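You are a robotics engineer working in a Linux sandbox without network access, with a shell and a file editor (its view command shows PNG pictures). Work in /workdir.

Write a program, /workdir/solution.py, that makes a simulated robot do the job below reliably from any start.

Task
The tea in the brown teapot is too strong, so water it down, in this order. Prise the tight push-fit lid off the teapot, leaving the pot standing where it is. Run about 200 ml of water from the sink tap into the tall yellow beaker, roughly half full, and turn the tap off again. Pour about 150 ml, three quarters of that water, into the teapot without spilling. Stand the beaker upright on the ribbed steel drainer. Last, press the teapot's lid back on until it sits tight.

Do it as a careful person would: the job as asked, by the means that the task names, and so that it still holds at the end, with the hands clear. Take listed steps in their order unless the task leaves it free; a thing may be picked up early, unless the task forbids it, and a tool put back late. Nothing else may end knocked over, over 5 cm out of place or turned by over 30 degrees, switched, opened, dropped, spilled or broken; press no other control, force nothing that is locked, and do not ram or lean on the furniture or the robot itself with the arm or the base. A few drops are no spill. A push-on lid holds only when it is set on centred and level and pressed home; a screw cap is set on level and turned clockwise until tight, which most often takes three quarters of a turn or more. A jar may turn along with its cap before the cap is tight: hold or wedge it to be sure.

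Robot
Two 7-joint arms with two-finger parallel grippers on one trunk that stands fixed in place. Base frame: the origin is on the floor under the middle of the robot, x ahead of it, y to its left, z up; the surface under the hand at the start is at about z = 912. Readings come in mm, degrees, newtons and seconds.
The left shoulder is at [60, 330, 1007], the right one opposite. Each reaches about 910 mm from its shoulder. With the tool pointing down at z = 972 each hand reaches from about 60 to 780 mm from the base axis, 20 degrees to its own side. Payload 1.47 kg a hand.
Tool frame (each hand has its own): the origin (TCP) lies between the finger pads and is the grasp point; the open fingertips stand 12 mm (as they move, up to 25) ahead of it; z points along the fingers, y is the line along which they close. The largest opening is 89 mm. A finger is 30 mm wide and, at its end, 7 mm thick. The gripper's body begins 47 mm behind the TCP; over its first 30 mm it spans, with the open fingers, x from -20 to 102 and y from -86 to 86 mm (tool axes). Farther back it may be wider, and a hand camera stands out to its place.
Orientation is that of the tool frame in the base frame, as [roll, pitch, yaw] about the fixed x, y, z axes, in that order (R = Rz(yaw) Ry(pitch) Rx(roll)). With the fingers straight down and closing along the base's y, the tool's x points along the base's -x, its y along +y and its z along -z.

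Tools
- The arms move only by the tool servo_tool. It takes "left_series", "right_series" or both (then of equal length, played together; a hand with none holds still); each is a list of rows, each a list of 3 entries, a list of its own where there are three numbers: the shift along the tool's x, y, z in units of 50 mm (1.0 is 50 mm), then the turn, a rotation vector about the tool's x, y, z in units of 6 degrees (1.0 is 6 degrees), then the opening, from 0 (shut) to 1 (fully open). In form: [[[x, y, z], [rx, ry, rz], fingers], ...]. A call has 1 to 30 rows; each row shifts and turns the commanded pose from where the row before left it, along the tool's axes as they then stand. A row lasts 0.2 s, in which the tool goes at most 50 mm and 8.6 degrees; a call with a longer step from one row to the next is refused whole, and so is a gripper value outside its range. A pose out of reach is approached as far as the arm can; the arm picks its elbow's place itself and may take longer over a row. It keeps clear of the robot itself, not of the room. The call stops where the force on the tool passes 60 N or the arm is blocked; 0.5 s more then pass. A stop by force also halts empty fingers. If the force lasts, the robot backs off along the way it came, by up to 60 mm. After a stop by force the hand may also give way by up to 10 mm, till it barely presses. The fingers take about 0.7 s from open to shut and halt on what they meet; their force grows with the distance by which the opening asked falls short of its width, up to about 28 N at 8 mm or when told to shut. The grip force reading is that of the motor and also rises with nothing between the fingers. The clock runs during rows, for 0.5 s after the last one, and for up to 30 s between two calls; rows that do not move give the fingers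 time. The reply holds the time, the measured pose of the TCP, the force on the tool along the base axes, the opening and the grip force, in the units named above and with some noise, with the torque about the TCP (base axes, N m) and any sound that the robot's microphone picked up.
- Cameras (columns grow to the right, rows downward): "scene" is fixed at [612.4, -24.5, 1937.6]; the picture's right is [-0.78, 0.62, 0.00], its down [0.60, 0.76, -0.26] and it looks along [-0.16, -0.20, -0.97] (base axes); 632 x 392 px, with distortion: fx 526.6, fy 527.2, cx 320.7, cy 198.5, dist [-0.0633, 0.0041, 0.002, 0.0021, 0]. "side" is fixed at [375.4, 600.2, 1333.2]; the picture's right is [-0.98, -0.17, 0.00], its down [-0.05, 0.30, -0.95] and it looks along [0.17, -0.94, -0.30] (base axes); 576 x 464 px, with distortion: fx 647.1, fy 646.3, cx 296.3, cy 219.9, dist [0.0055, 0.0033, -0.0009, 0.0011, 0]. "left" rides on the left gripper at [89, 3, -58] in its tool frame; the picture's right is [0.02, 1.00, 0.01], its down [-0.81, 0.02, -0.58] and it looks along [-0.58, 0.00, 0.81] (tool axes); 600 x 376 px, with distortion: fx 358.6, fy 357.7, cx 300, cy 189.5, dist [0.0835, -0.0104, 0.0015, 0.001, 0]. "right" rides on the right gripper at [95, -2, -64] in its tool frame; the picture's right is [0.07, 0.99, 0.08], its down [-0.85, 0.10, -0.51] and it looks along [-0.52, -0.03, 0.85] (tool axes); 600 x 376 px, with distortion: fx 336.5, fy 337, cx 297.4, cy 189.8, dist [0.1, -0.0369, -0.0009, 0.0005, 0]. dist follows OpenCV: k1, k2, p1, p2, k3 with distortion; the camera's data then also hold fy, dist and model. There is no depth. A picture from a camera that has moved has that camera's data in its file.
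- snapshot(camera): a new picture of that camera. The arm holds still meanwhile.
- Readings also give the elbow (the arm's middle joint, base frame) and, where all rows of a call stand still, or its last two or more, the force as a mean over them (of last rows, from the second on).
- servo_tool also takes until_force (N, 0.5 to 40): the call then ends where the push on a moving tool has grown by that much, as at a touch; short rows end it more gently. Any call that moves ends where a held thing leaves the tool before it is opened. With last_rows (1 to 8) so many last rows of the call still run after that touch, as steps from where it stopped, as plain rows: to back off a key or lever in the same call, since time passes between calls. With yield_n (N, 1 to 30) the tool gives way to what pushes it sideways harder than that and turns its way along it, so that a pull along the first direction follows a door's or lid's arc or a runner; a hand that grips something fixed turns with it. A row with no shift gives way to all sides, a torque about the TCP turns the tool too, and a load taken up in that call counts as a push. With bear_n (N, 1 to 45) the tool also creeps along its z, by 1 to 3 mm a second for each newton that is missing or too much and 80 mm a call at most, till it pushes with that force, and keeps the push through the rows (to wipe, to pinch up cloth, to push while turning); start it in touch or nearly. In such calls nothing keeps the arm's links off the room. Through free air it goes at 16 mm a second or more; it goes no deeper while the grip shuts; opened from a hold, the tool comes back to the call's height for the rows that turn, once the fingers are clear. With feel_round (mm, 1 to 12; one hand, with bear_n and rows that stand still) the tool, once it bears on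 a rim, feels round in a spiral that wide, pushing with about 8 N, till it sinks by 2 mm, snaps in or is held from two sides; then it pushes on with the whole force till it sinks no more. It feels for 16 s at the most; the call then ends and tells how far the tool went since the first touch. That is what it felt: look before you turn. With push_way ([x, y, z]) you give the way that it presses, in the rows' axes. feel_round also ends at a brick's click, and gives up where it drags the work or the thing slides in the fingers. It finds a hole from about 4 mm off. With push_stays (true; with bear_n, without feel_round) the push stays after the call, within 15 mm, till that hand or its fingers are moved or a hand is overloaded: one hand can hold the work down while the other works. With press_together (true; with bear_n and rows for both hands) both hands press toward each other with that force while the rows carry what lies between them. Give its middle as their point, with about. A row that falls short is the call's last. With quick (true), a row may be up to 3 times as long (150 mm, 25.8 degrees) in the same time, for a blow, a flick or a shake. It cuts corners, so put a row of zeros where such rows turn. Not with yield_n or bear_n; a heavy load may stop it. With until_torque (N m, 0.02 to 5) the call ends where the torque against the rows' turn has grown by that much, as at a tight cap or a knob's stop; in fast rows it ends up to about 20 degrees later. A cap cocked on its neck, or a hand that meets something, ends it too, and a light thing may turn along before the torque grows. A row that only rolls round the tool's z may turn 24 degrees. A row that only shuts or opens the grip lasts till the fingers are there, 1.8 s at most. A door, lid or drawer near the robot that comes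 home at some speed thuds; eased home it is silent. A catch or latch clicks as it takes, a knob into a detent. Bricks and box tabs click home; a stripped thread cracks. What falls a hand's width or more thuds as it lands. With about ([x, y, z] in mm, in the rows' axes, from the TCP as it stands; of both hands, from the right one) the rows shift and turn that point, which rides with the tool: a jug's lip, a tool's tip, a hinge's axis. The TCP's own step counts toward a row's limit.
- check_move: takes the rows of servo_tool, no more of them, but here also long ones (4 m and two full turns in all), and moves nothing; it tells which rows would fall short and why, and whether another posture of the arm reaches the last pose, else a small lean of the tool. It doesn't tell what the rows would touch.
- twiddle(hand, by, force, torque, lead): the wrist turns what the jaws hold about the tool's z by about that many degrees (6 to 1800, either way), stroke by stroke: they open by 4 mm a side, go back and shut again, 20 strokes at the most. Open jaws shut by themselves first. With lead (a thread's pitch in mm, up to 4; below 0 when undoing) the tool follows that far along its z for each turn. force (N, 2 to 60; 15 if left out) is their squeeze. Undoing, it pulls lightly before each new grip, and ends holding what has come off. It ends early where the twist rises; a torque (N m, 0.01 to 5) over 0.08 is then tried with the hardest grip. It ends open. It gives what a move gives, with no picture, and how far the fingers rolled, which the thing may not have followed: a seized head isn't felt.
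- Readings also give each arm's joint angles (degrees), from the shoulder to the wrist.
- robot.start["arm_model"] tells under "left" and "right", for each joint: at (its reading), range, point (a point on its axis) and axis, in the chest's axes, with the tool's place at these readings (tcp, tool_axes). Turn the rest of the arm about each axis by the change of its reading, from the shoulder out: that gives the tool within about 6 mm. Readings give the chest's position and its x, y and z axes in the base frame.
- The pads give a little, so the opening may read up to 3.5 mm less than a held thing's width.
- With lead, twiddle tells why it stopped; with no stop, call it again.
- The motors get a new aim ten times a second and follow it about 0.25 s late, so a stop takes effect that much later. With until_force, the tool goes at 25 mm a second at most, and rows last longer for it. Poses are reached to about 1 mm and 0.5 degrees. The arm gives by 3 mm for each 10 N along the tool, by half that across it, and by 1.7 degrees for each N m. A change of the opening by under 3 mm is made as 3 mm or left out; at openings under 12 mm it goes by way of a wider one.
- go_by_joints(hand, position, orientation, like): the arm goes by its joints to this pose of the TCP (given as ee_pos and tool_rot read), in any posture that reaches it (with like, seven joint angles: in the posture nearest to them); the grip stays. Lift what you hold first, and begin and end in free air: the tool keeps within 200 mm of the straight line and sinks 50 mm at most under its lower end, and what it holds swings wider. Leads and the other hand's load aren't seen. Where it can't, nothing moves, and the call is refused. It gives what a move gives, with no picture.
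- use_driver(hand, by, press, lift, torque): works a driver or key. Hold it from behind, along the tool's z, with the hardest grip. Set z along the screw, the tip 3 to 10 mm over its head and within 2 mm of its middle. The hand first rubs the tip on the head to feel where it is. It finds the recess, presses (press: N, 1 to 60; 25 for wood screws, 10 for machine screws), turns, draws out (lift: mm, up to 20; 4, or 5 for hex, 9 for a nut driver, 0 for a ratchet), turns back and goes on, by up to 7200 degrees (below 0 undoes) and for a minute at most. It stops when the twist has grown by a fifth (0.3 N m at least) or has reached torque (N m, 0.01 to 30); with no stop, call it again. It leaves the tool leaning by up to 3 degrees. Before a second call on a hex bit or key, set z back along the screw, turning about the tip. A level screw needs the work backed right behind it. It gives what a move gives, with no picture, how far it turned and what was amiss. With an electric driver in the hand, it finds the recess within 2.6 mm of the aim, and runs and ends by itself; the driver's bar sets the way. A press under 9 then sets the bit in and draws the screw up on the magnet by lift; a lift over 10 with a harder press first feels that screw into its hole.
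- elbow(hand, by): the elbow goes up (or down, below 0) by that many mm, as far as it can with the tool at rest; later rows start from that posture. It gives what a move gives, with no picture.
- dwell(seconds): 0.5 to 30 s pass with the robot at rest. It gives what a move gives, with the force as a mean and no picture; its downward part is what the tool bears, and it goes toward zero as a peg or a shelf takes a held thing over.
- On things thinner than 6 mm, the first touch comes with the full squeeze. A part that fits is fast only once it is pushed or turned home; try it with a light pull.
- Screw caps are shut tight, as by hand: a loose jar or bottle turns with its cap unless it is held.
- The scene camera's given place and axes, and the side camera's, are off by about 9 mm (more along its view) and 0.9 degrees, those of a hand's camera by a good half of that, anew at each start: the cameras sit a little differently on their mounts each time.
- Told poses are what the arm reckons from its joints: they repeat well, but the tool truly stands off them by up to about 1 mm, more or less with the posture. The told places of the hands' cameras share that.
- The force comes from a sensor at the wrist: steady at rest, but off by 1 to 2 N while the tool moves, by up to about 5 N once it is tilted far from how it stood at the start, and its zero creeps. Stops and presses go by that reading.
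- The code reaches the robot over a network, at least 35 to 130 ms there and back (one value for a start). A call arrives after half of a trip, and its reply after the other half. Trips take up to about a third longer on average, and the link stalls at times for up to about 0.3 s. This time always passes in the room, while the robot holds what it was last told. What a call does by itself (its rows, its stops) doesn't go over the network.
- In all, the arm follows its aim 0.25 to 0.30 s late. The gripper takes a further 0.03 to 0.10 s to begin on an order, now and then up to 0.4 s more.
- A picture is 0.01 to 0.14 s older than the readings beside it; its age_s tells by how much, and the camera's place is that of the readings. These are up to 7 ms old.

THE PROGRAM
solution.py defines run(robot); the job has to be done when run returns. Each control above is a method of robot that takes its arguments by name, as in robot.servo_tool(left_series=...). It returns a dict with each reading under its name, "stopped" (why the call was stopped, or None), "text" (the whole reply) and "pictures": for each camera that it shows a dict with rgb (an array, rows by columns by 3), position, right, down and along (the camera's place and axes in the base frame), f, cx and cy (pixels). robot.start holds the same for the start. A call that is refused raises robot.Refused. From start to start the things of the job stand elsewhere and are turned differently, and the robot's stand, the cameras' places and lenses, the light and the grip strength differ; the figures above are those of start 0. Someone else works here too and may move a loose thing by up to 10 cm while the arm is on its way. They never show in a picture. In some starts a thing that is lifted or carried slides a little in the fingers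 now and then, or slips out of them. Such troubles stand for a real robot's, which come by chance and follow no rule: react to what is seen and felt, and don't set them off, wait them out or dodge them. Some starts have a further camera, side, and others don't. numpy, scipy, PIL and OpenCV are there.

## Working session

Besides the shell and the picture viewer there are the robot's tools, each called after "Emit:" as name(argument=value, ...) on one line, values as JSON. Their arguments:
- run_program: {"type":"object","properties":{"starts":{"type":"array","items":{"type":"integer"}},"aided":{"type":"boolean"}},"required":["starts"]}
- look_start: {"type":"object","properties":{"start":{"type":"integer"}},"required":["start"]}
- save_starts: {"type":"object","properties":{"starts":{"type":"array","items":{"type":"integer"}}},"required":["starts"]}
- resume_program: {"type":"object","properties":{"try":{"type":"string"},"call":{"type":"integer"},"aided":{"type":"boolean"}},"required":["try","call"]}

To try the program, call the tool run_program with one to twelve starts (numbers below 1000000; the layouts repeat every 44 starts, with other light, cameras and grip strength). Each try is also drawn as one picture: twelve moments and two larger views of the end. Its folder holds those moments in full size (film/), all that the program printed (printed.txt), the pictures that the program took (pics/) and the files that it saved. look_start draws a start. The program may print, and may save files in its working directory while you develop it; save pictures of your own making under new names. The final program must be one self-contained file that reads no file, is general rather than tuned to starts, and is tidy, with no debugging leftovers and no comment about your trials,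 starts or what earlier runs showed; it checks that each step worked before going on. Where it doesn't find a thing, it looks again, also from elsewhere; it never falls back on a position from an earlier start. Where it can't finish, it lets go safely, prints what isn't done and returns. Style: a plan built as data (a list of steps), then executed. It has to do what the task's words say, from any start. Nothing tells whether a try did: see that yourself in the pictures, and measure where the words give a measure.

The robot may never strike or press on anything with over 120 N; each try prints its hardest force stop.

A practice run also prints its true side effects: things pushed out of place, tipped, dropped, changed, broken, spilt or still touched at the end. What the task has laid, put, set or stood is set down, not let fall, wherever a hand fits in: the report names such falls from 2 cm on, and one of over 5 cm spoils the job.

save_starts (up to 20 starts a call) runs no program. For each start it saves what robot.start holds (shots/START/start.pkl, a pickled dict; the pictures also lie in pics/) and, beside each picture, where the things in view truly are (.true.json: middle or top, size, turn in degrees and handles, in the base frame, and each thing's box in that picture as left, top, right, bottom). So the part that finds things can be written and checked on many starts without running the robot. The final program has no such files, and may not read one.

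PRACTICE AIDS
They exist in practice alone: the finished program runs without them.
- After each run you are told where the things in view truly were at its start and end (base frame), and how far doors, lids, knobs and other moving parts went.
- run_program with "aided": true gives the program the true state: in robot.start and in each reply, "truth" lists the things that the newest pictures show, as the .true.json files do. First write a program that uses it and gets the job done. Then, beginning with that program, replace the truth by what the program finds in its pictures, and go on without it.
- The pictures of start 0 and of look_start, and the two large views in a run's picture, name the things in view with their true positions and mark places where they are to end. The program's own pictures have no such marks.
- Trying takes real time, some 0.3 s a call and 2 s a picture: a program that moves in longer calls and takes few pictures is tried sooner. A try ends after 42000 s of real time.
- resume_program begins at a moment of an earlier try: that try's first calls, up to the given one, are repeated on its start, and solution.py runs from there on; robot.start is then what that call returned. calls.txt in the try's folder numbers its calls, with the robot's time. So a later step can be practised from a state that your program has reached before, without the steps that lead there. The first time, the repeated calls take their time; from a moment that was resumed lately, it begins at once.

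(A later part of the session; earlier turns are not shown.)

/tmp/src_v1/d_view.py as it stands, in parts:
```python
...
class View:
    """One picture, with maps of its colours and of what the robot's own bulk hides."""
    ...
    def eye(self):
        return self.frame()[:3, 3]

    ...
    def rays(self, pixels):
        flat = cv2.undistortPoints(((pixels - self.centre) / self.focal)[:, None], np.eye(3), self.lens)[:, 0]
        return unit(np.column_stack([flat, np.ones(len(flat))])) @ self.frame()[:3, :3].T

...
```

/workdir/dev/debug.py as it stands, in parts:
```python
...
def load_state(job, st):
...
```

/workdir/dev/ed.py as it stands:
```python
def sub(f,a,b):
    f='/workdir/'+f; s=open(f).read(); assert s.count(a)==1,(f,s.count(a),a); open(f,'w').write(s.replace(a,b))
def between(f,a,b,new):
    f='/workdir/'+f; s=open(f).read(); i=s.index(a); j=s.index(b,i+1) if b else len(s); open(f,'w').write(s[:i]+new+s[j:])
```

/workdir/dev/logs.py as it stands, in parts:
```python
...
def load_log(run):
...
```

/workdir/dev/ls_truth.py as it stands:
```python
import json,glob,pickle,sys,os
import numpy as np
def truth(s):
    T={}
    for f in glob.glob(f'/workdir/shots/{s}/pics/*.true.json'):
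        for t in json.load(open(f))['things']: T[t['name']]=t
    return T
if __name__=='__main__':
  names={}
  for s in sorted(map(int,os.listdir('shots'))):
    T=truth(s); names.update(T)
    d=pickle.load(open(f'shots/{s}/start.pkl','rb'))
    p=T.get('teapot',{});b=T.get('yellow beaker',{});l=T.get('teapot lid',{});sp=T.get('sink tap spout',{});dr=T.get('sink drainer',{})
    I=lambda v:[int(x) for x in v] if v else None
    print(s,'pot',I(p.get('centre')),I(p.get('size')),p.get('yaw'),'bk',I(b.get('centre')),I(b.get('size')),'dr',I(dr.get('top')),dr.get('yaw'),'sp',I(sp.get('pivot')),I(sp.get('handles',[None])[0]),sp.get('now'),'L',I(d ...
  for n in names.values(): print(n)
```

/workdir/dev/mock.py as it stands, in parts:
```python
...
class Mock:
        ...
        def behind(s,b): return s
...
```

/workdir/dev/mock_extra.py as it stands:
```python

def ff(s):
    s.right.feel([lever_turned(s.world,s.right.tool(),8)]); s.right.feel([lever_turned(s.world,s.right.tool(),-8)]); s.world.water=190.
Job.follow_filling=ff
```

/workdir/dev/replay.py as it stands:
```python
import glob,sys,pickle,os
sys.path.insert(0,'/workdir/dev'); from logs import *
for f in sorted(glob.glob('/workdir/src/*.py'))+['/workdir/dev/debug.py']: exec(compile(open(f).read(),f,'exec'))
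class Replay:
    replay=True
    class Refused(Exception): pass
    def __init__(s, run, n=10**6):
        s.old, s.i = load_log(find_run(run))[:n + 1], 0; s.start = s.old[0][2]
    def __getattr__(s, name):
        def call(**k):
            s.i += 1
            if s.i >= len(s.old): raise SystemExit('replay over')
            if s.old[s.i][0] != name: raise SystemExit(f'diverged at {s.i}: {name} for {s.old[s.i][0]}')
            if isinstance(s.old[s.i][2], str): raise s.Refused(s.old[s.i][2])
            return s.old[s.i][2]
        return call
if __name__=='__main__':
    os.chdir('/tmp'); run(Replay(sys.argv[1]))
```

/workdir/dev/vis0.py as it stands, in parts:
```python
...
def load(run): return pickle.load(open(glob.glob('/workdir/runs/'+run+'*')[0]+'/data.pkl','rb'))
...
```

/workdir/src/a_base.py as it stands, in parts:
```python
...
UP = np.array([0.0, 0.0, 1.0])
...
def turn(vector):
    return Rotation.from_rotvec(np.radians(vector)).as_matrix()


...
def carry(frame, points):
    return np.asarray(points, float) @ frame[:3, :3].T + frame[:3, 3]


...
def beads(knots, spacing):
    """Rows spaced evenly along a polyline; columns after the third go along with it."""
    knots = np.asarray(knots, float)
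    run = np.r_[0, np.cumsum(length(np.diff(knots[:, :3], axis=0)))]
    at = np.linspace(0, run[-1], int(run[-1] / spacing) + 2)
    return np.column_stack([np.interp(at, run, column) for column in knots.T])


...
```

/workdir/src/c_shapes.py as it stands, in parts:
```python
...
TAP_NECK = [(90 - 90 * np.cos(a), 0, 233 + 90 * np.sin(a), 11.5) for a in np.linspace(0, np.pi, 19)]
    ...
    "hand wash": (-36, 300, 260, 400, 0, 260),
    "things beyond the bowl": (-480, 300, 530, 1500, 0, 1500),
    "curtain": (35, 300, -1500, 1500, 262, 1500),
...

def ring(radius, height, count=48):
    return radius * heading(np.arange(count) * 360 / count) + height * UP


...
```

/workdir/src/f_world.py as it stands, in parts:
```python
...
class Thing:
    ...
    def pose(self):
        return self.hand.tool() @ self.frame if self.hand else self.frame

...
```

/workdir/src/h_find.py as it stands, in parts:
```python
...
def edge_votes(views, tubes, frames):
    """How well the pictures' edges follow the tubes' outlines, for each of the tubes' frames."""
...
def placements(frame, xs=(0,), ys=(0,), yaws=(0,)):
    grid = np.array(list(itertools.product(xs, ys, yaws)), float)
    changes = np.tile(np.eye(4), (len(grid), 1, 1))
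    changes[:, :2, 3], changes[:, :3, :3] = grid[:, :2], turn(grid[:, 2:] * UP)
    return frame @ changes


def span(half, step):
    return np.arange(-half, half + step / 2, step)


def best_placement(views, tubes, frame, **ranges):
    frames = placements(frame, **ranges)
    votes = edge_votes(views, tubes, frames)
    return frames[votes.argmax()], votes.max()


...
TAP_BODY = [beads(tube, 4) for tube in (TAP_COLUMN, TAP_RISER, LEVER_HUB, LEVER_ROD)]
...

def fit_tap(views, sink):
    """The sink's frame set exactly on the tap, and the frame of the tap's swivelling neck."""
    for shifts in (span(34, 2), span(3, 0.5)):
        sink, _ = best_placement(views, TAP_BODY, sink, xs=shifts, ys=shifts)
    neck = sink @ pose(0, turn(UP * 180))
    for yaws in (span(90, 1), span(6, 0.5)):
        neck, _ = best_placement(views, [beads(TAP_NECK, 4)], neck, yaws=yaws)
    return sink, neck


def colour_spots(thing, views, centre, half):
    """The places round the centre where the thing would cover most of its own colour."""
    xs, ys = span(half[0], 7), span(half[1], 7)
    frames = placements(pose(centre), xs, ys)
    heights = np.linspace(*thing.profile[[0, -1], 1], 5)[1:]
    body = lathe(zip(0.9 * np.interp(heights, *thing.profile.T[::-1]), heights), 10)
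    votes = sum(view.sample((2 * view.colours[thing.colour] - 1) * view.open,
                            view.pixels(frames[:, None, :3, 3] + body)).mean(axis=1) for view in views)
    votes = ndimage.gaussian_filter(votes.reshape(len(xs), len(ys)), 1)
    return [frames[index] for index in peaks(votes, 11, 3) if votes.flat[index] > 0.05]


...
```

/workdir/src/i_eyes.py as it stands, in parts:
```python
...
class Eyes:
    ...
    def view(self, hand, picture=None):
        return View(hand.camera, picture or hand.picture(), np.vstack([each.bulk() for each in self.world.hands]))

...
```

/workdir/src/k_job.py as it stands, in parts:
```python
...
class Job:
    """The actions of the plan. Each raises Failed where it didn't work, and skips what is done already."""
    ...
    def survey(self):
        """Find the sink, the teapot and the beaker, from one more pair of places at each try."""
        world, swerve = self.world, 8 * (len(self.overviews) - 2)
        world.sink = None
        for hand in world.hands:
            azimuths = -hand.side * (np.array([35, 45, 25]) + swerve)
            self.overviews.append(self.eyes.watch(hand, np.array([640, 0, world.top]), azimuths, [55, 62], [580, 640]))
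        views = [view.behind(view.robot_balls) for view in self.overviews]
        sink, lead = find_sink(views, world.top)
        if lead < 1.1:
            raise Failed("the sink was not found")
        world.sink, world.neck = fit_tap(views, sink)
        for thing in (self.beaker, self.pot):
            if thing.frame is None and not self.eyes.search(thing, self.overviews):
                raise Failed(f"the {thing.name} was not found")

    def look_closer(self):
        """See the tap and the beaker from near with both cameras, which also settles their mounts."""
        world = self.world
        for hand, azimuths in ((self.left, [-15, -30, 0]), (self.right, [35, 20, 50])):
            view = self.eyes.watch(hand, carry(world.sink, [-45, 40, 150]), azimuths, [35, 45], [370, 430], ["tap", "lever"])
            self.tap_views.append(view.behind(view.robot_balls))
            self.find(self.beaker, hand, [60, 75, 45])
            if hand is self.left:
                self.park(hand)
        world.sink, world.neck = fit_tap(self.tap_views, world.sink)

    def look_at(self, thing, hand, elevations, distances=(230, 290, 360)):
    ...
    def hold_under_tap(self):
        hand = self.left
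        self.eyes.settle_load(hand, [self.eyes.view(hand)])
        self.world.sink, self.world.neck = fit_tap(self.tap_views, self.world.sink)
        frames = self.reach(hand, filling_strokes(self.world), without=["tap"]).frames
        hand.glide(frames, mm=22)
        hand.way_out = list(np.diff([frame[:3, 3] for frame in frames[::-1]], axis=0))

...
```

View /tmp/a.png

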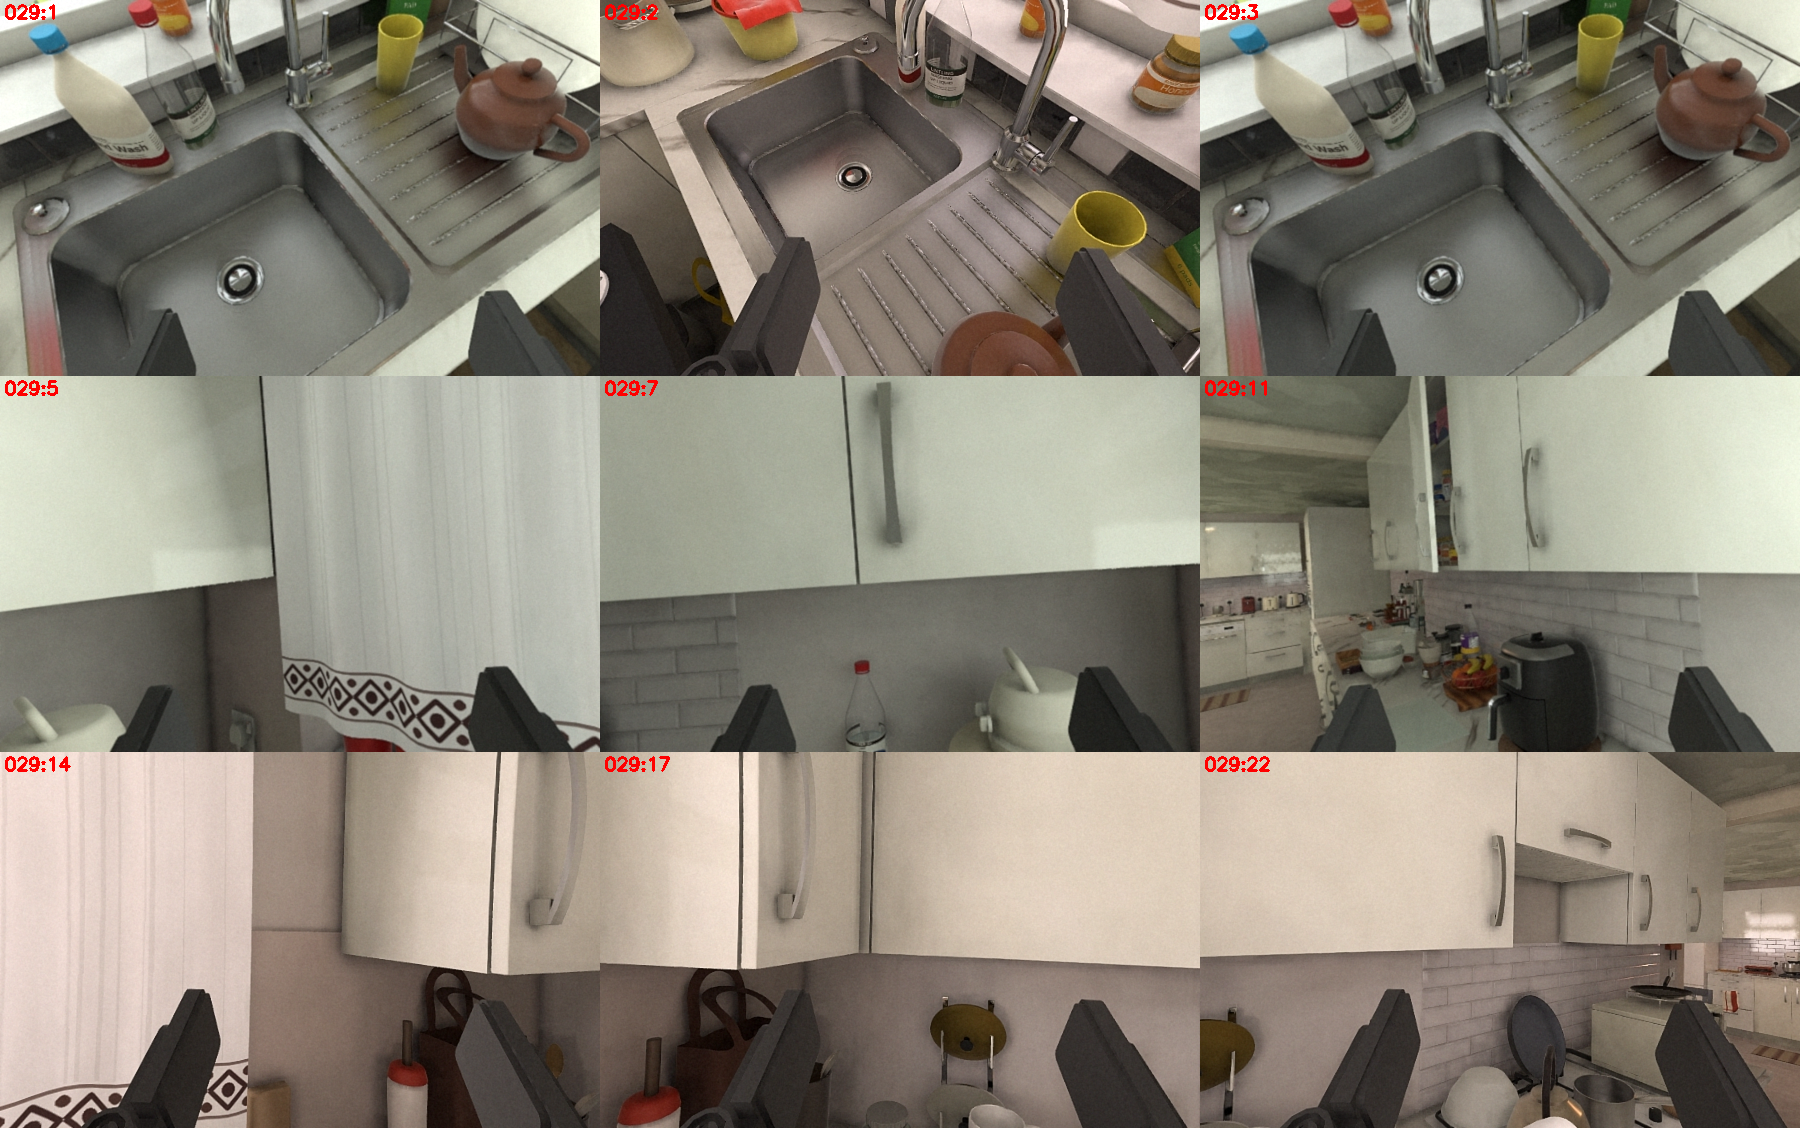

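```bash
cd /workdir && cat > /tmp/t.py <<'EOF'
import sys; sys.path.insert(0,'/workdir/dev')
from replay import *
rp=Replay('028_start36'); job=Job(rp); load_state(job,pickle.load(open('/workdir/runs/028_start36/states.pkl','rb'))[-1][3]); S=np.linalg.inv(job.world.sink)
L=load_log('029_start36')
def ray(i,p):
    (c,pic),=L[i][2]['pictures'].items(); v=View(getattr(job,c).camera,pic); return carry(S,v.eye()),S[:3,:3]@v.rays(np.array([p],float))[0]
def tri(*obs):
    A=0;b=0
    for o in obs: e,d=ray(*o); M=np.eye(3)-np.outer(d,d); A=A+M; b=b+M@e
    return np.linalg.solve(A,b)
def atz(i,p,z): e,d=ray(i,p); return e+d*(z-e[2])/d[2]
print(tri((7,(258,207)),(11,(328,195))),tri((7,(294,167)),(11,(338,172))))
c=tri((14,(491,221)),(17,(141,215))); print(c,tri((14,(540,160)),(17,(188,152))),atz(14,(342,201),c[2]),atz(17,(271,201),c[2]),atz(17,(599,215),c[2]),atz(22,(314,195),c[2]))
print(atz(5,(273,200),c[2]),atz(5,(0,235),c[2]),atz(7,(258,207),c[2]),atz(7,(0,224),c[2]), atz(2,(45,115),0),atz(2,(0,135),0))
import pickle
print(np.array([carry(np.linalg.inv(s[3]['world']['sink']),[[60,330,1007],[60,-330,1007]])[:,:2].ravel() for s in [pickle.load(open(f,'rb'))[-1] for f in glob.glob('/workdir/runs/02[38]*/states.pkl')]]).round().T)
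EOF
python /tmp/t.py; python - <<'EOF'
import pickle
L=pickle.load(open('/workdir/dev/layouts.pkl','rb')); print(type(L),L[0])
EOF
sed -n 1,60p dev/mock.py
```

```text
[-446.6  394.7  565.2] [-445.2  393.4  565.4]
[-200.8 -538.2  528.4] [-218.2 -583.4  592.3] [  53.7 -524.9  528.4] [-235.6 -805.9  528.4] [-708.  -832.9  528.4] [-948.2 -827.1  528.4]
[ 37.1 830.7 528.4] [-348.9  846.3  528.4] [-546.9  858.2  528.4] [-931.8  882.1  528.4] [-508.   548.7    0. ] [-591.4  539.9    0. ]
[[-772. -785. -707. -703. -785. -797. -811. -719. -812. -752. -733. -696. -700. -672. -708. -768. -744. -778.]
 [ 344.  346.  320.  347.  344.  304.  263.  369.  352.  326.  306.  356.  346.  338.  321.  365.  290.  283.]
 [-772. -712. -666. -781. -711. -795. -731. -733. -736. -736. -783. -703. -778. -729. -667. -844. -785. -744.]
 [-316. -310. -339. -308. -311. -356. -392. -291. -304. -333. -352. -304. -309. -320. -338. -290. -368. -376.]]
<class 'dict'> {'sink': array([[ 9.92815128e-01,  1.19658354e-01,  0.00000000e+00,
         7.90000000e+02],
       [-1.19658354e-01,  9.92815128e-01,  0.00000000e+00,
        -1.12000000e+02],
       [ 0.00000000e+00,  0.00000000e+00,  1.00000000e+00,
         9.12000000e+02],
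       [ 0.00000000e+00,  0.00000000e+00,  0.00000000e+00,
         1.00000000e+00]]), 'pot': array([[ 2.22044605e-16, -1.00000000e+00,  0.00000000e+00,
         6.15000000e+02],
       [ 1.00000000e+00,  2.22044605e-16,  0.00000000e+00,
        -1.86000000e+02],
       [ 0.00000000e+00,  0.00000000e+00,  1.00000000e+00,
         9.12000000e+02],
       [ 0.00000000e+00,  0.00000000e+00,  0.00000000e+00,
         1.00000000e+00]]), 'bk': array([ 404., -196.,  912.])}
"""kinematic mock: checks that the planner finds ways on every layout"""
import os; os.environ['OMP_NUM_THREADS']=os.environ['OPENBLAS_NUM_THREADS']='1'
import sys,glob,pickle,time,traceback
sys.path.insert(0,'/workdir/dev')
from ls_truth import truth
for f in sorted(glob.glob('/workdir/src/*.py')): exec(compile(open(f).read(),f,'exec'))
np.set_printoptions(precision=1,suppress=True,linewidth=200)
LAY=pickle.load(open('/workdir/dev/layouts.pkl','rb'))
class Mock:
    class Refused(Exception): pass
    def __init__(s,n):
        s.start=pickle.load(open(f'/workdir/shots/{n}/start.pkl','rb')); s.r={k:v for k,v in s.start.items()}; s.calls=0; s.swings=0; s.wet=0
    def set(s,h,q):
        T=s.hands[h].arm.tools(q[None])[0]; s.r[h+'_joint angles']=q; s.r[h+'_ee_pos']=T[:3,3]
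        with warnings.catch_warnings():
            warnings.simplefilter('ignore'); s.r[h+'_tool_rot']=Rotation.from_matrix(T[:3,:3]).as_euler('xyz',degrees=True)
    def rep(s,dt,**k): s.r['t']+=dt; s.calls+=1; return dict(s.r,**{'stopped':None,'heard':None,**k})
    def servo_tool(s,**k):
        h='left' if 'left_series' in k else 'right'; H=s.hands[h]; q=H.joints()[None]; T=H.tool()
        for sh,ro,op in k[h+'_series']:
            assert length(np.array(sh))<=1.001 and length(np.array(ro))*6<=8.6
            T=T@pose(np.array(sh)*50,turn(np.array(ro)*6)); q,e=H.arm.approach(q,T[None],6)
        s.set(h,q[0]); fr=[f.name for f in traceback.extract_stack()]
        if op>0: s.r[h+'_grip_width']=op*89
        elif 'take' in fr: s.r[h+'_grip_width']=25 if 'grasp_knob' in fr else 70
        elif 'grip' in fr: s.r[h+'_grip_width']=12 if 'shut_tap' not in fr else 0
        stop='until_force' in k and 'glide' not in fr and 'grasp_knob' not in fr and 'prise_lid_off' not in fr
        return s.rep(.2*len(k[h+'_series'])+.6,stopped='force' if stop else None,heard='snap' if 'press_lid_on' in fr and stop else None)
    def go_by_joints(s,hand,position,orientation,like):
        s.swings+=1; s.wet+=hand=='left' and s.job.world.water>0 and s.job.left.load is not None
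        d=np.abs(np.array(like)-s.hands[hand].joints()).max(); s.set(hand,np.array(like)); return s.rep(d/45+1)
    def dwell(s,seconds): return s.rep(seconds+.6,**{h+'_mean force':[0,0,0] for h in HANDS})
    def snapshot(s,camera): s.pics=getattr(s,'pics',0)+1; return dict(pictures=s.start['pictures'],stopped=None)
def why(world,hand,st,k):
    p=Planner(world,hand,**k); q=hand.joints()[None]; best=(99,); path=[st.frames[0]]+trace(st.frames,15,5); q,_=p.arm.approach(q,path[0][None],30); em=0
    allb=['teapot','lid','beaker','tap','lever']; wo=list(k.get('without',()))+([hand.load.name] if hand.load else [])
    for i,T in enumerate(path):
        q,e=p.arm.approach(q,T[None],6); em=max(em,e[0]); c,r=p.arm.balls(q,p.hand_balls); c=c[0]; r=r+p.margins
        G={n:ball_gaps(c,world.balls([x for x in allb if x!=n])) for n in allb if n not in wo}; G['other']=ball_gaps(c,world.other(hand).bulk())-8
        if world.sink is not None: G.update({n:box_gaps(carry(np.linalg.inv(world.sink),c),np.array([b])) for n,b in KITCHEN.items()})
        for n,g in G.items():
            g=g-r; g[p.own:]+=np.where(g[p.own:]>5,99,0); j=g.argmin(); nl=len(p.arm.link_balls)
            best=min(best,(round(min(g[j],98)),n,f'link{p.arm.carriers[j]}' if j<nl else str(p.hand_balls[j-nl].round().astype(int)),f'{i}/{len(path)}'))
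    return best,round(em)
def trial(n,verbose=False,jit=0):
    global find_sink,fit_tap,best_placement
    L=LAY[n%44]; m=Mock(n%44); S=L['sink']; P={'teapot':L['pot'].copy(),'beaker':pose(L['bk'])}
    if n>=44:
        rng=np.random.default_rng(n); k=['teapot','beaker'][n//44%2]; o=P[k].copy()
        for _ in range(999):
            P[k]=shifted(o,heading(rng.uniform(0,360))*rng.uniform(40,100)); x,y,_=carry(np.linalg.inv(S),P[k][:3,3]); B=carry_balls(P['teapot'],POT_BALLS)
            if -375<x<-60 and (-235 if k=='teapot' else -275)<y<-20 and (length(B[:,:2]-P['beaker'][:2,3])-B[:,3]).min()>48: break
    find_sink=lambda v,t:(S.copy(),2); fit_tap=lambda v,s:(S.copy(),S@pose(0,turn(UP*128))); best_placement=lambda v,t,f,**k:(f,1)
    def sight(self,th,view):
        self.world.top=S[2,3]
        if th.frame is None: th.frame=P[th.name].copy()
        if th.name=='teapot' and th.covered: self.world.lid.frame=pose(th.foot()+119*UP)
        return True
    class FV:
        robot_balls=None
```

```bash
cd /workdir && PYTHONPATH=dev python - <<'EOF'
from ed import *
between('src/c_shapes.py','    "things beyond the bowl"','\n\ndef ring','''    "things beyond the bowl": (-480, 300, 530, 1500, 0, 300),
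    "curtain": (35, 300, -1500, 1500, 262, 1500),
    "sill and wall": (65, 600, -1500, 1500, -900, 1500),
    "wall cupboard over the rack": (-290, 300, -1500, -480, 470, 1500),
    "left worktop": (-1500, 300, 530, 1500, -900, 20),
    "right worktop": (-1500, 300, -1500, -520, -900, 40),
    "left cupboards": (-1500, 300, 720, 1500, -900, 1500),
    "right cupboards": (-1500, 300, -1500, -750, -900, 1500),
}
# These are in the base frame: the camera's pole, and where the kitchen may be till the sink is found.
POLE = (-180, -85, -75, 45, 0, 2500)
UNSEEN_KITCHEN = [(230, 2000, -2000, 2000, 0, 1190), (620, 2000, -2000, 2000, 0, 2500),
                  (-2000, 2000, 640, 2000, 0, 2500), (-2000, 2000, -2000, -680, 0, 2500),
                  (400, 2000, -2000, -430, 1400, 2500)]
''')
between('src/h_find.py','def fit_tap','\n\ndef colour_spots','''def fit_tap(views, sink):
    """The sink's frame, set exactly on the tap."""
    for shifts in (span(34, 2), span(3, 0.5)):
        sink, _ = best_placement(views, TAP_BODY, sink, xs=shifts, ys=shifts)
    return sink


def fit_neck(views, sink):
    """The frame of the tap's swivelling neck. Chrome shows lengthwise streaks that end at its outline."""
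    frames = placements(sink, yaws=140 + span(50, 0.5))
    votes = sum(weight * edge_votes(views, [beads(TAP_NECK, 4) * [1, 1, 1, width]], frames)
                for width, weight in ((0.2, 1), (0.6, 1), (1, 2), (1.4, -1), (1.8, -1)))
    return frames[ndimage.gaussian_filter1d(votes, 1.5).argmax()]
''')
sub('src/k_job.py','''        world.sink, world.neck = fit_tap(views, sink)
''','''        self.settle_tap(views, sink)
''')
sub('src/k_job.py','''        world.sink, world.neck = fit_tap(self.tap_views, world.sink)
''','''        self.settle_tap(self.tap_views, world.sink)

    def settle_tap(self, views, sink):
        sink = fit_tap(views, sink)
        views = self.tap_views + [view.behind(view.robot_balls) for view in self.overviews]
        self.world.sink, self.world.neck = sink, fit_neck(views, sink)
''')
sub('src/k_job.py','self.world.sink, self.world.neck = fit_tap(self.tap_views, self.world.sink)','self.settle_tap(self.tap_views, self.world.sink)')
sub('dev/mock.py','global find_sink,fit_tap,','global fit_neck,find_sink,fit_tap,')
sub('dev/mock.py','fit_tap=lambda v,s:(S.copy(),S@pose(0,turn(UP*128)))','fit_tap=lambda v,s:S.copy(); fit_neck=lambda v,s:S@pose(0,turn(UP*128))')
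sub('dev/mock.py',"'press_lid_on' in fr and stop","'bear_down' in fr")
EOF
for s in 11 12; do sed -n '/run_water/,/check_level/p' runs/028_start$s/trace.txt | grep -v "\.load" | cut -c1-150; done; python - <<'EOF'
import pickle,numpy as np
for s,rg in((11,range(50,95)),(12,range(70,125))):
  log=pickle.load(open(f'/workdir/runs/028_start{s}/log.pkl','rb'))
  for i in rg:
    n,k,r,w=log[i]
    if n=='servo_tool' and 'right_series' in k and 'run_water' in w: print(i,w[-1],r['t'],r['right_ee_pos'],r['right_contact_force'],r['right_grip_width'],(r['stopped'] or '')[:20],[t['now'] for t in r['truth'] if 'lever' in t['name']][:1])
EOF
```

```text
== 48 run_water 79.6 water 0
  .reach 50 right [20. 38.]
  .gauge 67 121.9 exp 63 67.5 [ 1.6 -3.7 -0.7]
  .gauge 69 126.7 exp 83 86.3 [ 1.4 -3.9  0.7]
  .gauge 71 131.4 exp 107 106.9 [-1.5 -4.8  0.1]
  .gauge 73 136.2 exp 126 124.8 [-0.9 -4.2 -0.7]
  .gauge 75 141.0 exp 147 145.1 [-1.1 -4.2 -0.7]
  .gauge 77 144.8 exp 159 161.3 [-2.1 -5.  -0.1]
  .gauge 79 147.9 exp 168 173.8 [-2.2 -5.1 -0.1]
  .gauge 81 150.2 exp 178 183.3 [-0.6 -4.9  1.2]
  .gauge 83 151.7 exp 187 191.8 [-0.6 -4.9  1.2]
  .gauge 85 153.0 exp 197 196.3 [-1.3 -4.3 -0.7]
  # 90 ['shut_tap'] servo_tool right stopped in row 1 (right hand): force l None [-4.7, -2.1, -0.2]
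  .gauge 93 163.0 exp 217 215.1 [ 0.2 -0.1 -0.7]
  .gauge 96 169.4 exp 217 216.8 [ 0.2 -0.1 -0.7]
== 97 check_level 171.5 water 217
== 50 run_water 79.1 water 0
  .reach 52 right [10. 38.]
  .gauge 72 123.2 exp 66 53.3 [15.3  5.7  0.2]
  .gauge 74 127.9 exp 90 71.2 [14.1  5.1  0.3]
  .gauge 76 132.8 exp 103 93.9 [13.3  5.   0.1]
  .gauge 78 137.7 exp 116 118.0 [12.4  5.   0.3]
  .gauge 80 142.4 exp 140 142.3 [11.8  4.7  0.2]
  .gauge 82 146.5 exp 163 163.1 [11.5  4.6  0.4]
  .gauge 84 149.2 exp 177 179.4 [11.2  4.5  0.2]
  .gauge 86 151.0 exp 183 186.9 [11.   4.6  0.3]
  .gauge 88 152.3 exp 193 194.3 [10.7  4.6  0.1]
  # 93 ['shut_tap'] servo_tool right stopped in row 1 (right hand): force l None [-4.7, -1.9, 1.2]
  .gauge 96 164.1 exp 214 221.0 [0.1 0.  0.1]
  .gauge 99 170.4 exp 214 221.0 [0.1 0.  0.1]
== 100 check_level 172.4 water 221
50 reach 85.7 [720.1, -118.0, 1155.5] [0.5, 0.3, -0.2] 35.5  [0.0]
51 face_lever 87.0 [741.1, -109.4, 1096.0] [0.6, 0.0, -0.2] 35.5  [0.0]
53 run_water 90.1 [782.6, -89.7, 1059.4] [0.5, 0.2, -0.6] 35.5  [0.0]
54 run_water 91.8 [783.2, -91.3, 1059.4] [3.9, -2.5, -0.2] 12.0  [0.0]
56 follow_filling 94.6 [779.6, -91.8, 1059.0] [18.2, 0.2, -0.5] 12.7  [1.7]
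60 follow_filling 101.8 [776.3, -92.2, 1059.0] [18.7, 0.5, 0.0] 13.1  [3.0]
86 follow_filling 154.4 [775.8, -92.9, 1061.1] [-29.3, -9.5, 2.6] 11.6  [2.9]
87 shut_tap 156.7 [775.9, -92.9, 1061.0] [0.6, 0.2, -1.1] 35.9  [2.8]
88 shut_tap 157.6 [752.6, -93.5, 1069.2] [0.4, 0.0, -0.6] 35.9  [2.8]
89 shut_tap 159.2 [755.0, -100.8, 1069.6] [2.9, -5.8, -0.9] 10.1  [2.8]
90 shut_tap 160.4 [753.4, -101.7, 1069.8] [-4.7, -2.1, -0.2] 0.0 stopped in row 1 (ri [1.8]
91 shut_tap 161.4 [745.4, -96.2, 1071.4] [0.6, 0.1, -0.8] 0.0  [1.8]
89 follow_filling 153.7 [791.3, -78.8, 1058.1] [-22.9, -3.1, 0.6] 11.5  [3.3]
90 shut_tap 156.0 [791.5, -78.9, 1058.0] [0.2, -0.2, 0.1] 35.8  [3.3]
91 shut_tap 157.7 [764.1, -81.3, 1069.5] [0.0, -0.1, 0.2] 35.8  [3.3]
92 shut_tap 159.4 [763.0, -82.7, 1069.7] [-4.0, -2.5, 0.7] 0.0  [3.2]
93 shut_tap 160.9 [768.7, -82.5, 1070.8] [-4.7, -1.9, 1.2] 0.0 stopped in row 1 (ri [-0.0]
94 shut_tap 162.5 [757.7, -81.6, 1069.6] [0.0, 0.1, 0.1] 0.0  [-0.0]
100 shut_tap 172.4 [687.1, -91.8, 1164.1] [0.3, -0.3, 0.0] 0.0  [-0.0]
```

```bash
cd /workdir && cat > dev/lidsum.py <<'EOF'
import sys,glob,pickle,numpy as np
np.set_printoptions(precision=0,suppress=True,linewidth=250)
for d in sorted(glob.glob(f'/workdir/runs/{sys.argv[1]}_*'),key=lambda d:int(d.split('start')[1])):
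    log=pickle.load(open(d+'/log.pkl','rb')); out=[]; off=None; pull=0
    for i,(n,k,r,w) in enumerate(log):
        if isinstance(r,str): continue
        if 'follow_filling' in w and n=='servo_tool': pull=max(pull,r['right_contact_force'][0])
        T={t['name']:t for t in r.get('truth') or []}
        if 'teapot' not in T or 'teapot lid' not in T: continue
        rel=np.array(T['teapot lid']['centre'])-T['teapot']['centre']
        if off is None: off=rel
        if k.get('bear_n')==14 or (k.get('bear_n') and r.get('heard')): out.append(f"{i}:{k['bear_n']}N{(rel-off).astype(int).tolist()}t{T['teapot lid'].get('tilt')}{'*' if r.get('heard') else ''}")
    print(d.split('_')[-1],'pull',pull,*out)
EOF
python dev/lidsum.py 028; for s in 6 7 10 12 36 39; do echo s$s; sed -n '/press_lid_on/,$p' runs/028_start$s/trace.txt | head -7 | grep -v reach| tail -5 | sed 's/array//; s/teapot right//' | cut -c1-130; done
```

```text
start3 pull 2.6 137:14N[0, -1, 0]t1*
start4 pull 11.4 149:14N[0, -1, 0]t0*
start6 pull 3.8 141:14N[-4, 1, 4]t7 182:14N[-1, 1, 2]t5 183:25N[0, 0, 0]t2*
start7 pull 8.0 141:14N[2, 2, -1]t0 182:14N[0, 1, 0]t2*
start8 pull 0
start9 pull 0.7
start10 pull 2.1 131:14N[-6, -1, -2]t0 172:14N[0, 1, 0]t0*
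start11 pull 18.7 150:14N[-1, -1, 0]t0*
start12 pull 19.9 156:14N[-5, -2, 1]t4 197:14N[-5, -5, -1]t0 210:14N[0, 0, -1]t0*
start13 pull 2.3
start36 pull 0.2 157:14N[-1, 0, 2]t5 198:14N[4, 2, 1]t3 211:14N[0, 0, 0]t1*
start39 pull 1.9 132:14N[4, 0, -1]t0 173:14N[4, 0, -1]t0 186:14N[-1, -1, 0]t1*
s6
  .load 134 lid 1 True [-0.7  1.5 40.6] -179.9 lean 0.3 (([ 2.3,  1. , -1. ]), 0)
  .sight 136  True [ 515.1 -135.   913. ] stand 6 (([ 1.9,  0.9, -0. ]), 0)
  .load 136 lid 1 True [-1.4  3.7 41.5] 168.0 lean 12.0 (([ 5. ,  1.3, -1.6]), 4)
  .sight 138  True [ 515.1 -135.1  913.1] stand 6 (([1.8, 0.7, 0.1]), 0)
  .load 138 lid 1 False [-1.4  3.7 41.5] 168.0 lean 0.0 (([5.7, 0.6, 0.4]), 12)
s7
  .load 134 lid 1 True [-13.7  -1.1  44.9] 168.5 lean 0.8 (([-0.8,  1.3, -1.7]), 0)
  .sight 136  True [ 673.9 -198.5  914.7] stand 2 (([-0.8,  2.6,  1.7]), 0)
  .load 136 lid 1 True [-15.1   0.5  45.5] 168.4 lean 1.1 (([-2.6,  0.4, -0.5]), 4)
  .sight 138  True [ 673.9 -198.5  914.8] stand 2 (([-0.8,  2.5,  1.8]), 0)
  .load 138 lid 1 False [-15.1   0.5  45.5] 168.4 lean 0.1 (([-2.1, -0.6, -1.6]), 3)
s10
  .load 124 lid 1 True [-2.  -0.5 40.8] 178.7 lean 1.4 (([1.2, 1.8, 0.1]), 0)
  .sight 126  True [ 579.2 -227.   903.1] stand 2 (([2.5, 0.9, 0.1]), 0)
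  .load 126 lid 1 True [ 0.9 -0.6 42.1] 171.1 lean 7.9 (([ 7.1,  1.8, -0.9]), 1)
  .sight 128  True [ 579.1 -227.   903.1] stand 2 (([2.4, 0.8, 0.1]), 0)
  .load 128 lid 1 True [ 1.  -0.4 41.3] 170.9 lean 0.1 (([8.1, 1.2, 0.1]), 9)
s12
  .load 149 lid 1 True [-1.3  1.8 40.7] -179.9 lean 0.5 (([ 1.7, -0.8,  0.1]), 0)
  .sight 151  True [ 510.6 -140.1  913.3] stand 4 (([ 0.8, -0. ,  0.3]), 0)
  .load 151 lid 1 True [-1.   1.3 40.8] 178.7 lean 1.5 (([ 2.2, -0.4,  0.2]), 1)
  .sight 153  True [ 510.7 -140.   913.4] stand 4 (([0.9, 0. , 0.4]), 0)
  .load 153 lid 1 True [-2.6  1.4 43.6] 165.7 lean 12.9 (([ 4.4,  1.4, -1.8]), 1)
s36
  .load 150 lid 1 True [-2.1  0.5 42.6] -179.8 lean 0.0 (([ 0.7, -1.4, -2.1]), 0)
  .sight 152  True [ 507.5 -300.5  915.8] stand 2 (([-0.2, -0.7,  0.8]), 0)
  .load 152 lid 1 True [-2.3  0.7 42.4] 177.9 lean 2.1 (([ 0.4, -0.6, -1.9]), 0)
  .sight 154  True [ 507.4 -300.5  915.9] stand 2 (([-0.3, -0.7,  0.9]), 0)
  .load 154 lid 1 True [-3.8  0.7 43.2] 169.8 lean 8.3 (([ 1. , -1.1, -2.6]), 2)
s39
  .load 125 lid 1 True [-12.6  -1.4  41.6] 169.0 lean 0.9 (([-1.7,  1.8, -0.7]), 0)
  .sight 127  True [ 611.5 -104.6  915.5] stand 2 (([-1. ,  1.6,  1.5]), 0)
  .load 127 lid 1 True [-12.6  -2.6  43.5] 168.1 lean 1.2 (([-2. ,  2.1, -0.2]), 3)
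  .sight 129  True [ 611.5 -104.7  915.6] stand 2 (([-1. ,  1.5,  1.6]), 0)
  .load 129 lid 1 True [-14.1  -3.1  42.8] 169.7 lean 1.7 (([-3.5,  1.4, -0.8]), 2)
```

```bash
cd /workdir && cat > dev/events.py <<'EOF'
import sys,glob,pickle,numpy as np
from scipy.spatial.transform import Rotation as R
for d in sorted(glob.glob(f'/workdir/runs/{sys.argv[1]}_*'),key=lambda d:int(d.split('start')[1])):
    try: log=pickle.load(open(d+'/log.pkl','rb'))
    except OSError: continue
    out=[]; last={}; inh={}
    for i,(n,k,r,w) in enumerate(log):
        if isinstance(r,str) or n=='snapshot': continue
        T={t['name']:t for t in r.get('truth') or []}
        for nm in('teapot','teapot lid','yellow beaker'):
            if nm not in T: continue
            c=np.array(T[nm]['centre']); held=None; W=25 if 'lid' in nm else 70
            for h in('left','right'):
                if nm!='teapot' and abs(r[h+'_grip_width']-W)<8 and np.linalg.norm(c-r[h+'_ee_pos'])<70: held=h
            if held:
                l=R.from_euler('xyz',r[held+'_tool_rot'],degrees=True).inv().apply(c-r[held+'_ee_pos'])
                if nm in inh and np.linalg.norm(l-inh[nm])>2.5: out.append(f'{i}:{w[-1]}:{nm.split()[-1]} slid{(l-inh[nm]).round().astype(int).tolist()}t{T[nm].get("tilt")}w{r[held+"_grip_width"]:.0f}')
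                inh[nm]=l; last.pop(nm,None)
            else:
                if nm in last and np.linalg.norm(c-last[nm])>2.9 and not('lid' in nm and c[2]>1000): out.append(f'{i}:{w[-1]}:{nm.split()[-1]} moved{(c-last[nm]).astype(int).tolist()}')
                last[nm]=c; inh.pop(nm,None)
    print(d.split('_')[-1],*out)
EOF
python dev/events.py 028;  python dev/events.py 023
```

```text
start3
start4 24:grasp_knob:teapot moved[0, 5, 0] 123:set_down:beaker slid[5, 1, 0]t1w66 151:press_lid_on:teapot moved[-4, 8, 0]
start6
start7
start8
start9 41:pick_beaker_up:beaker moved[84, -19, 1] 97:reach:beaker moved[-4, 17, 1] 98:reach:beaker moved[0, 7, 0] 99:reach:beaker moved[-2, -10, -1] 100:reach:beaker moved[-12, -2, 1] 101:reach:beaker moved[-1, -7, -1] 103:reach:beaker moved[11, 0, 0] 105:reach:beaker moved[-2, -6, 0] 107:reach:beaker moved[-1, -7, 0] 109:reach:beaker moved[-2, 6, 0] 111:reach:beaker moved[1, 3, 0] 113:reach:beaker moved[-4, 0, 0] 115:reach:beaker moved[2, -6, 0] 117:reach:beaker moved[-4, 6, 0] 119:reach:beaker moved[20, 6, 0] 121:reach:beaker moved[0, -6, 0] 123:reach:beaker moved[-8, -11, 0] 125:reach:beaker moved[4, 13, 0] 127:reach:beaker moved[-11, 1, 0] 129:reach:beaker moved[-10, 15, 0] 131:reach:beaker moved[16, -16, -2]
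start10 101:pour:beaker slid[4, 1, 0]t1w67
start11 23:grasp_knob:teapot moved[1, -3, 0]
start12
start13
start36 66:pick_beaker_up:beaker slid[6, 0, -2]t1w66 124:pour:beaker slid[1, -2, 0]t1w66
start39 48:hold_under_tap:beaker slid[7, 0, -2]t1w66
start1 112:set_down:beaker slid[4, 0, 0]t1w66
start3
start5
start17 32:grasp_knob:teapot moved[-1, 3, 0]
start36
start39
```

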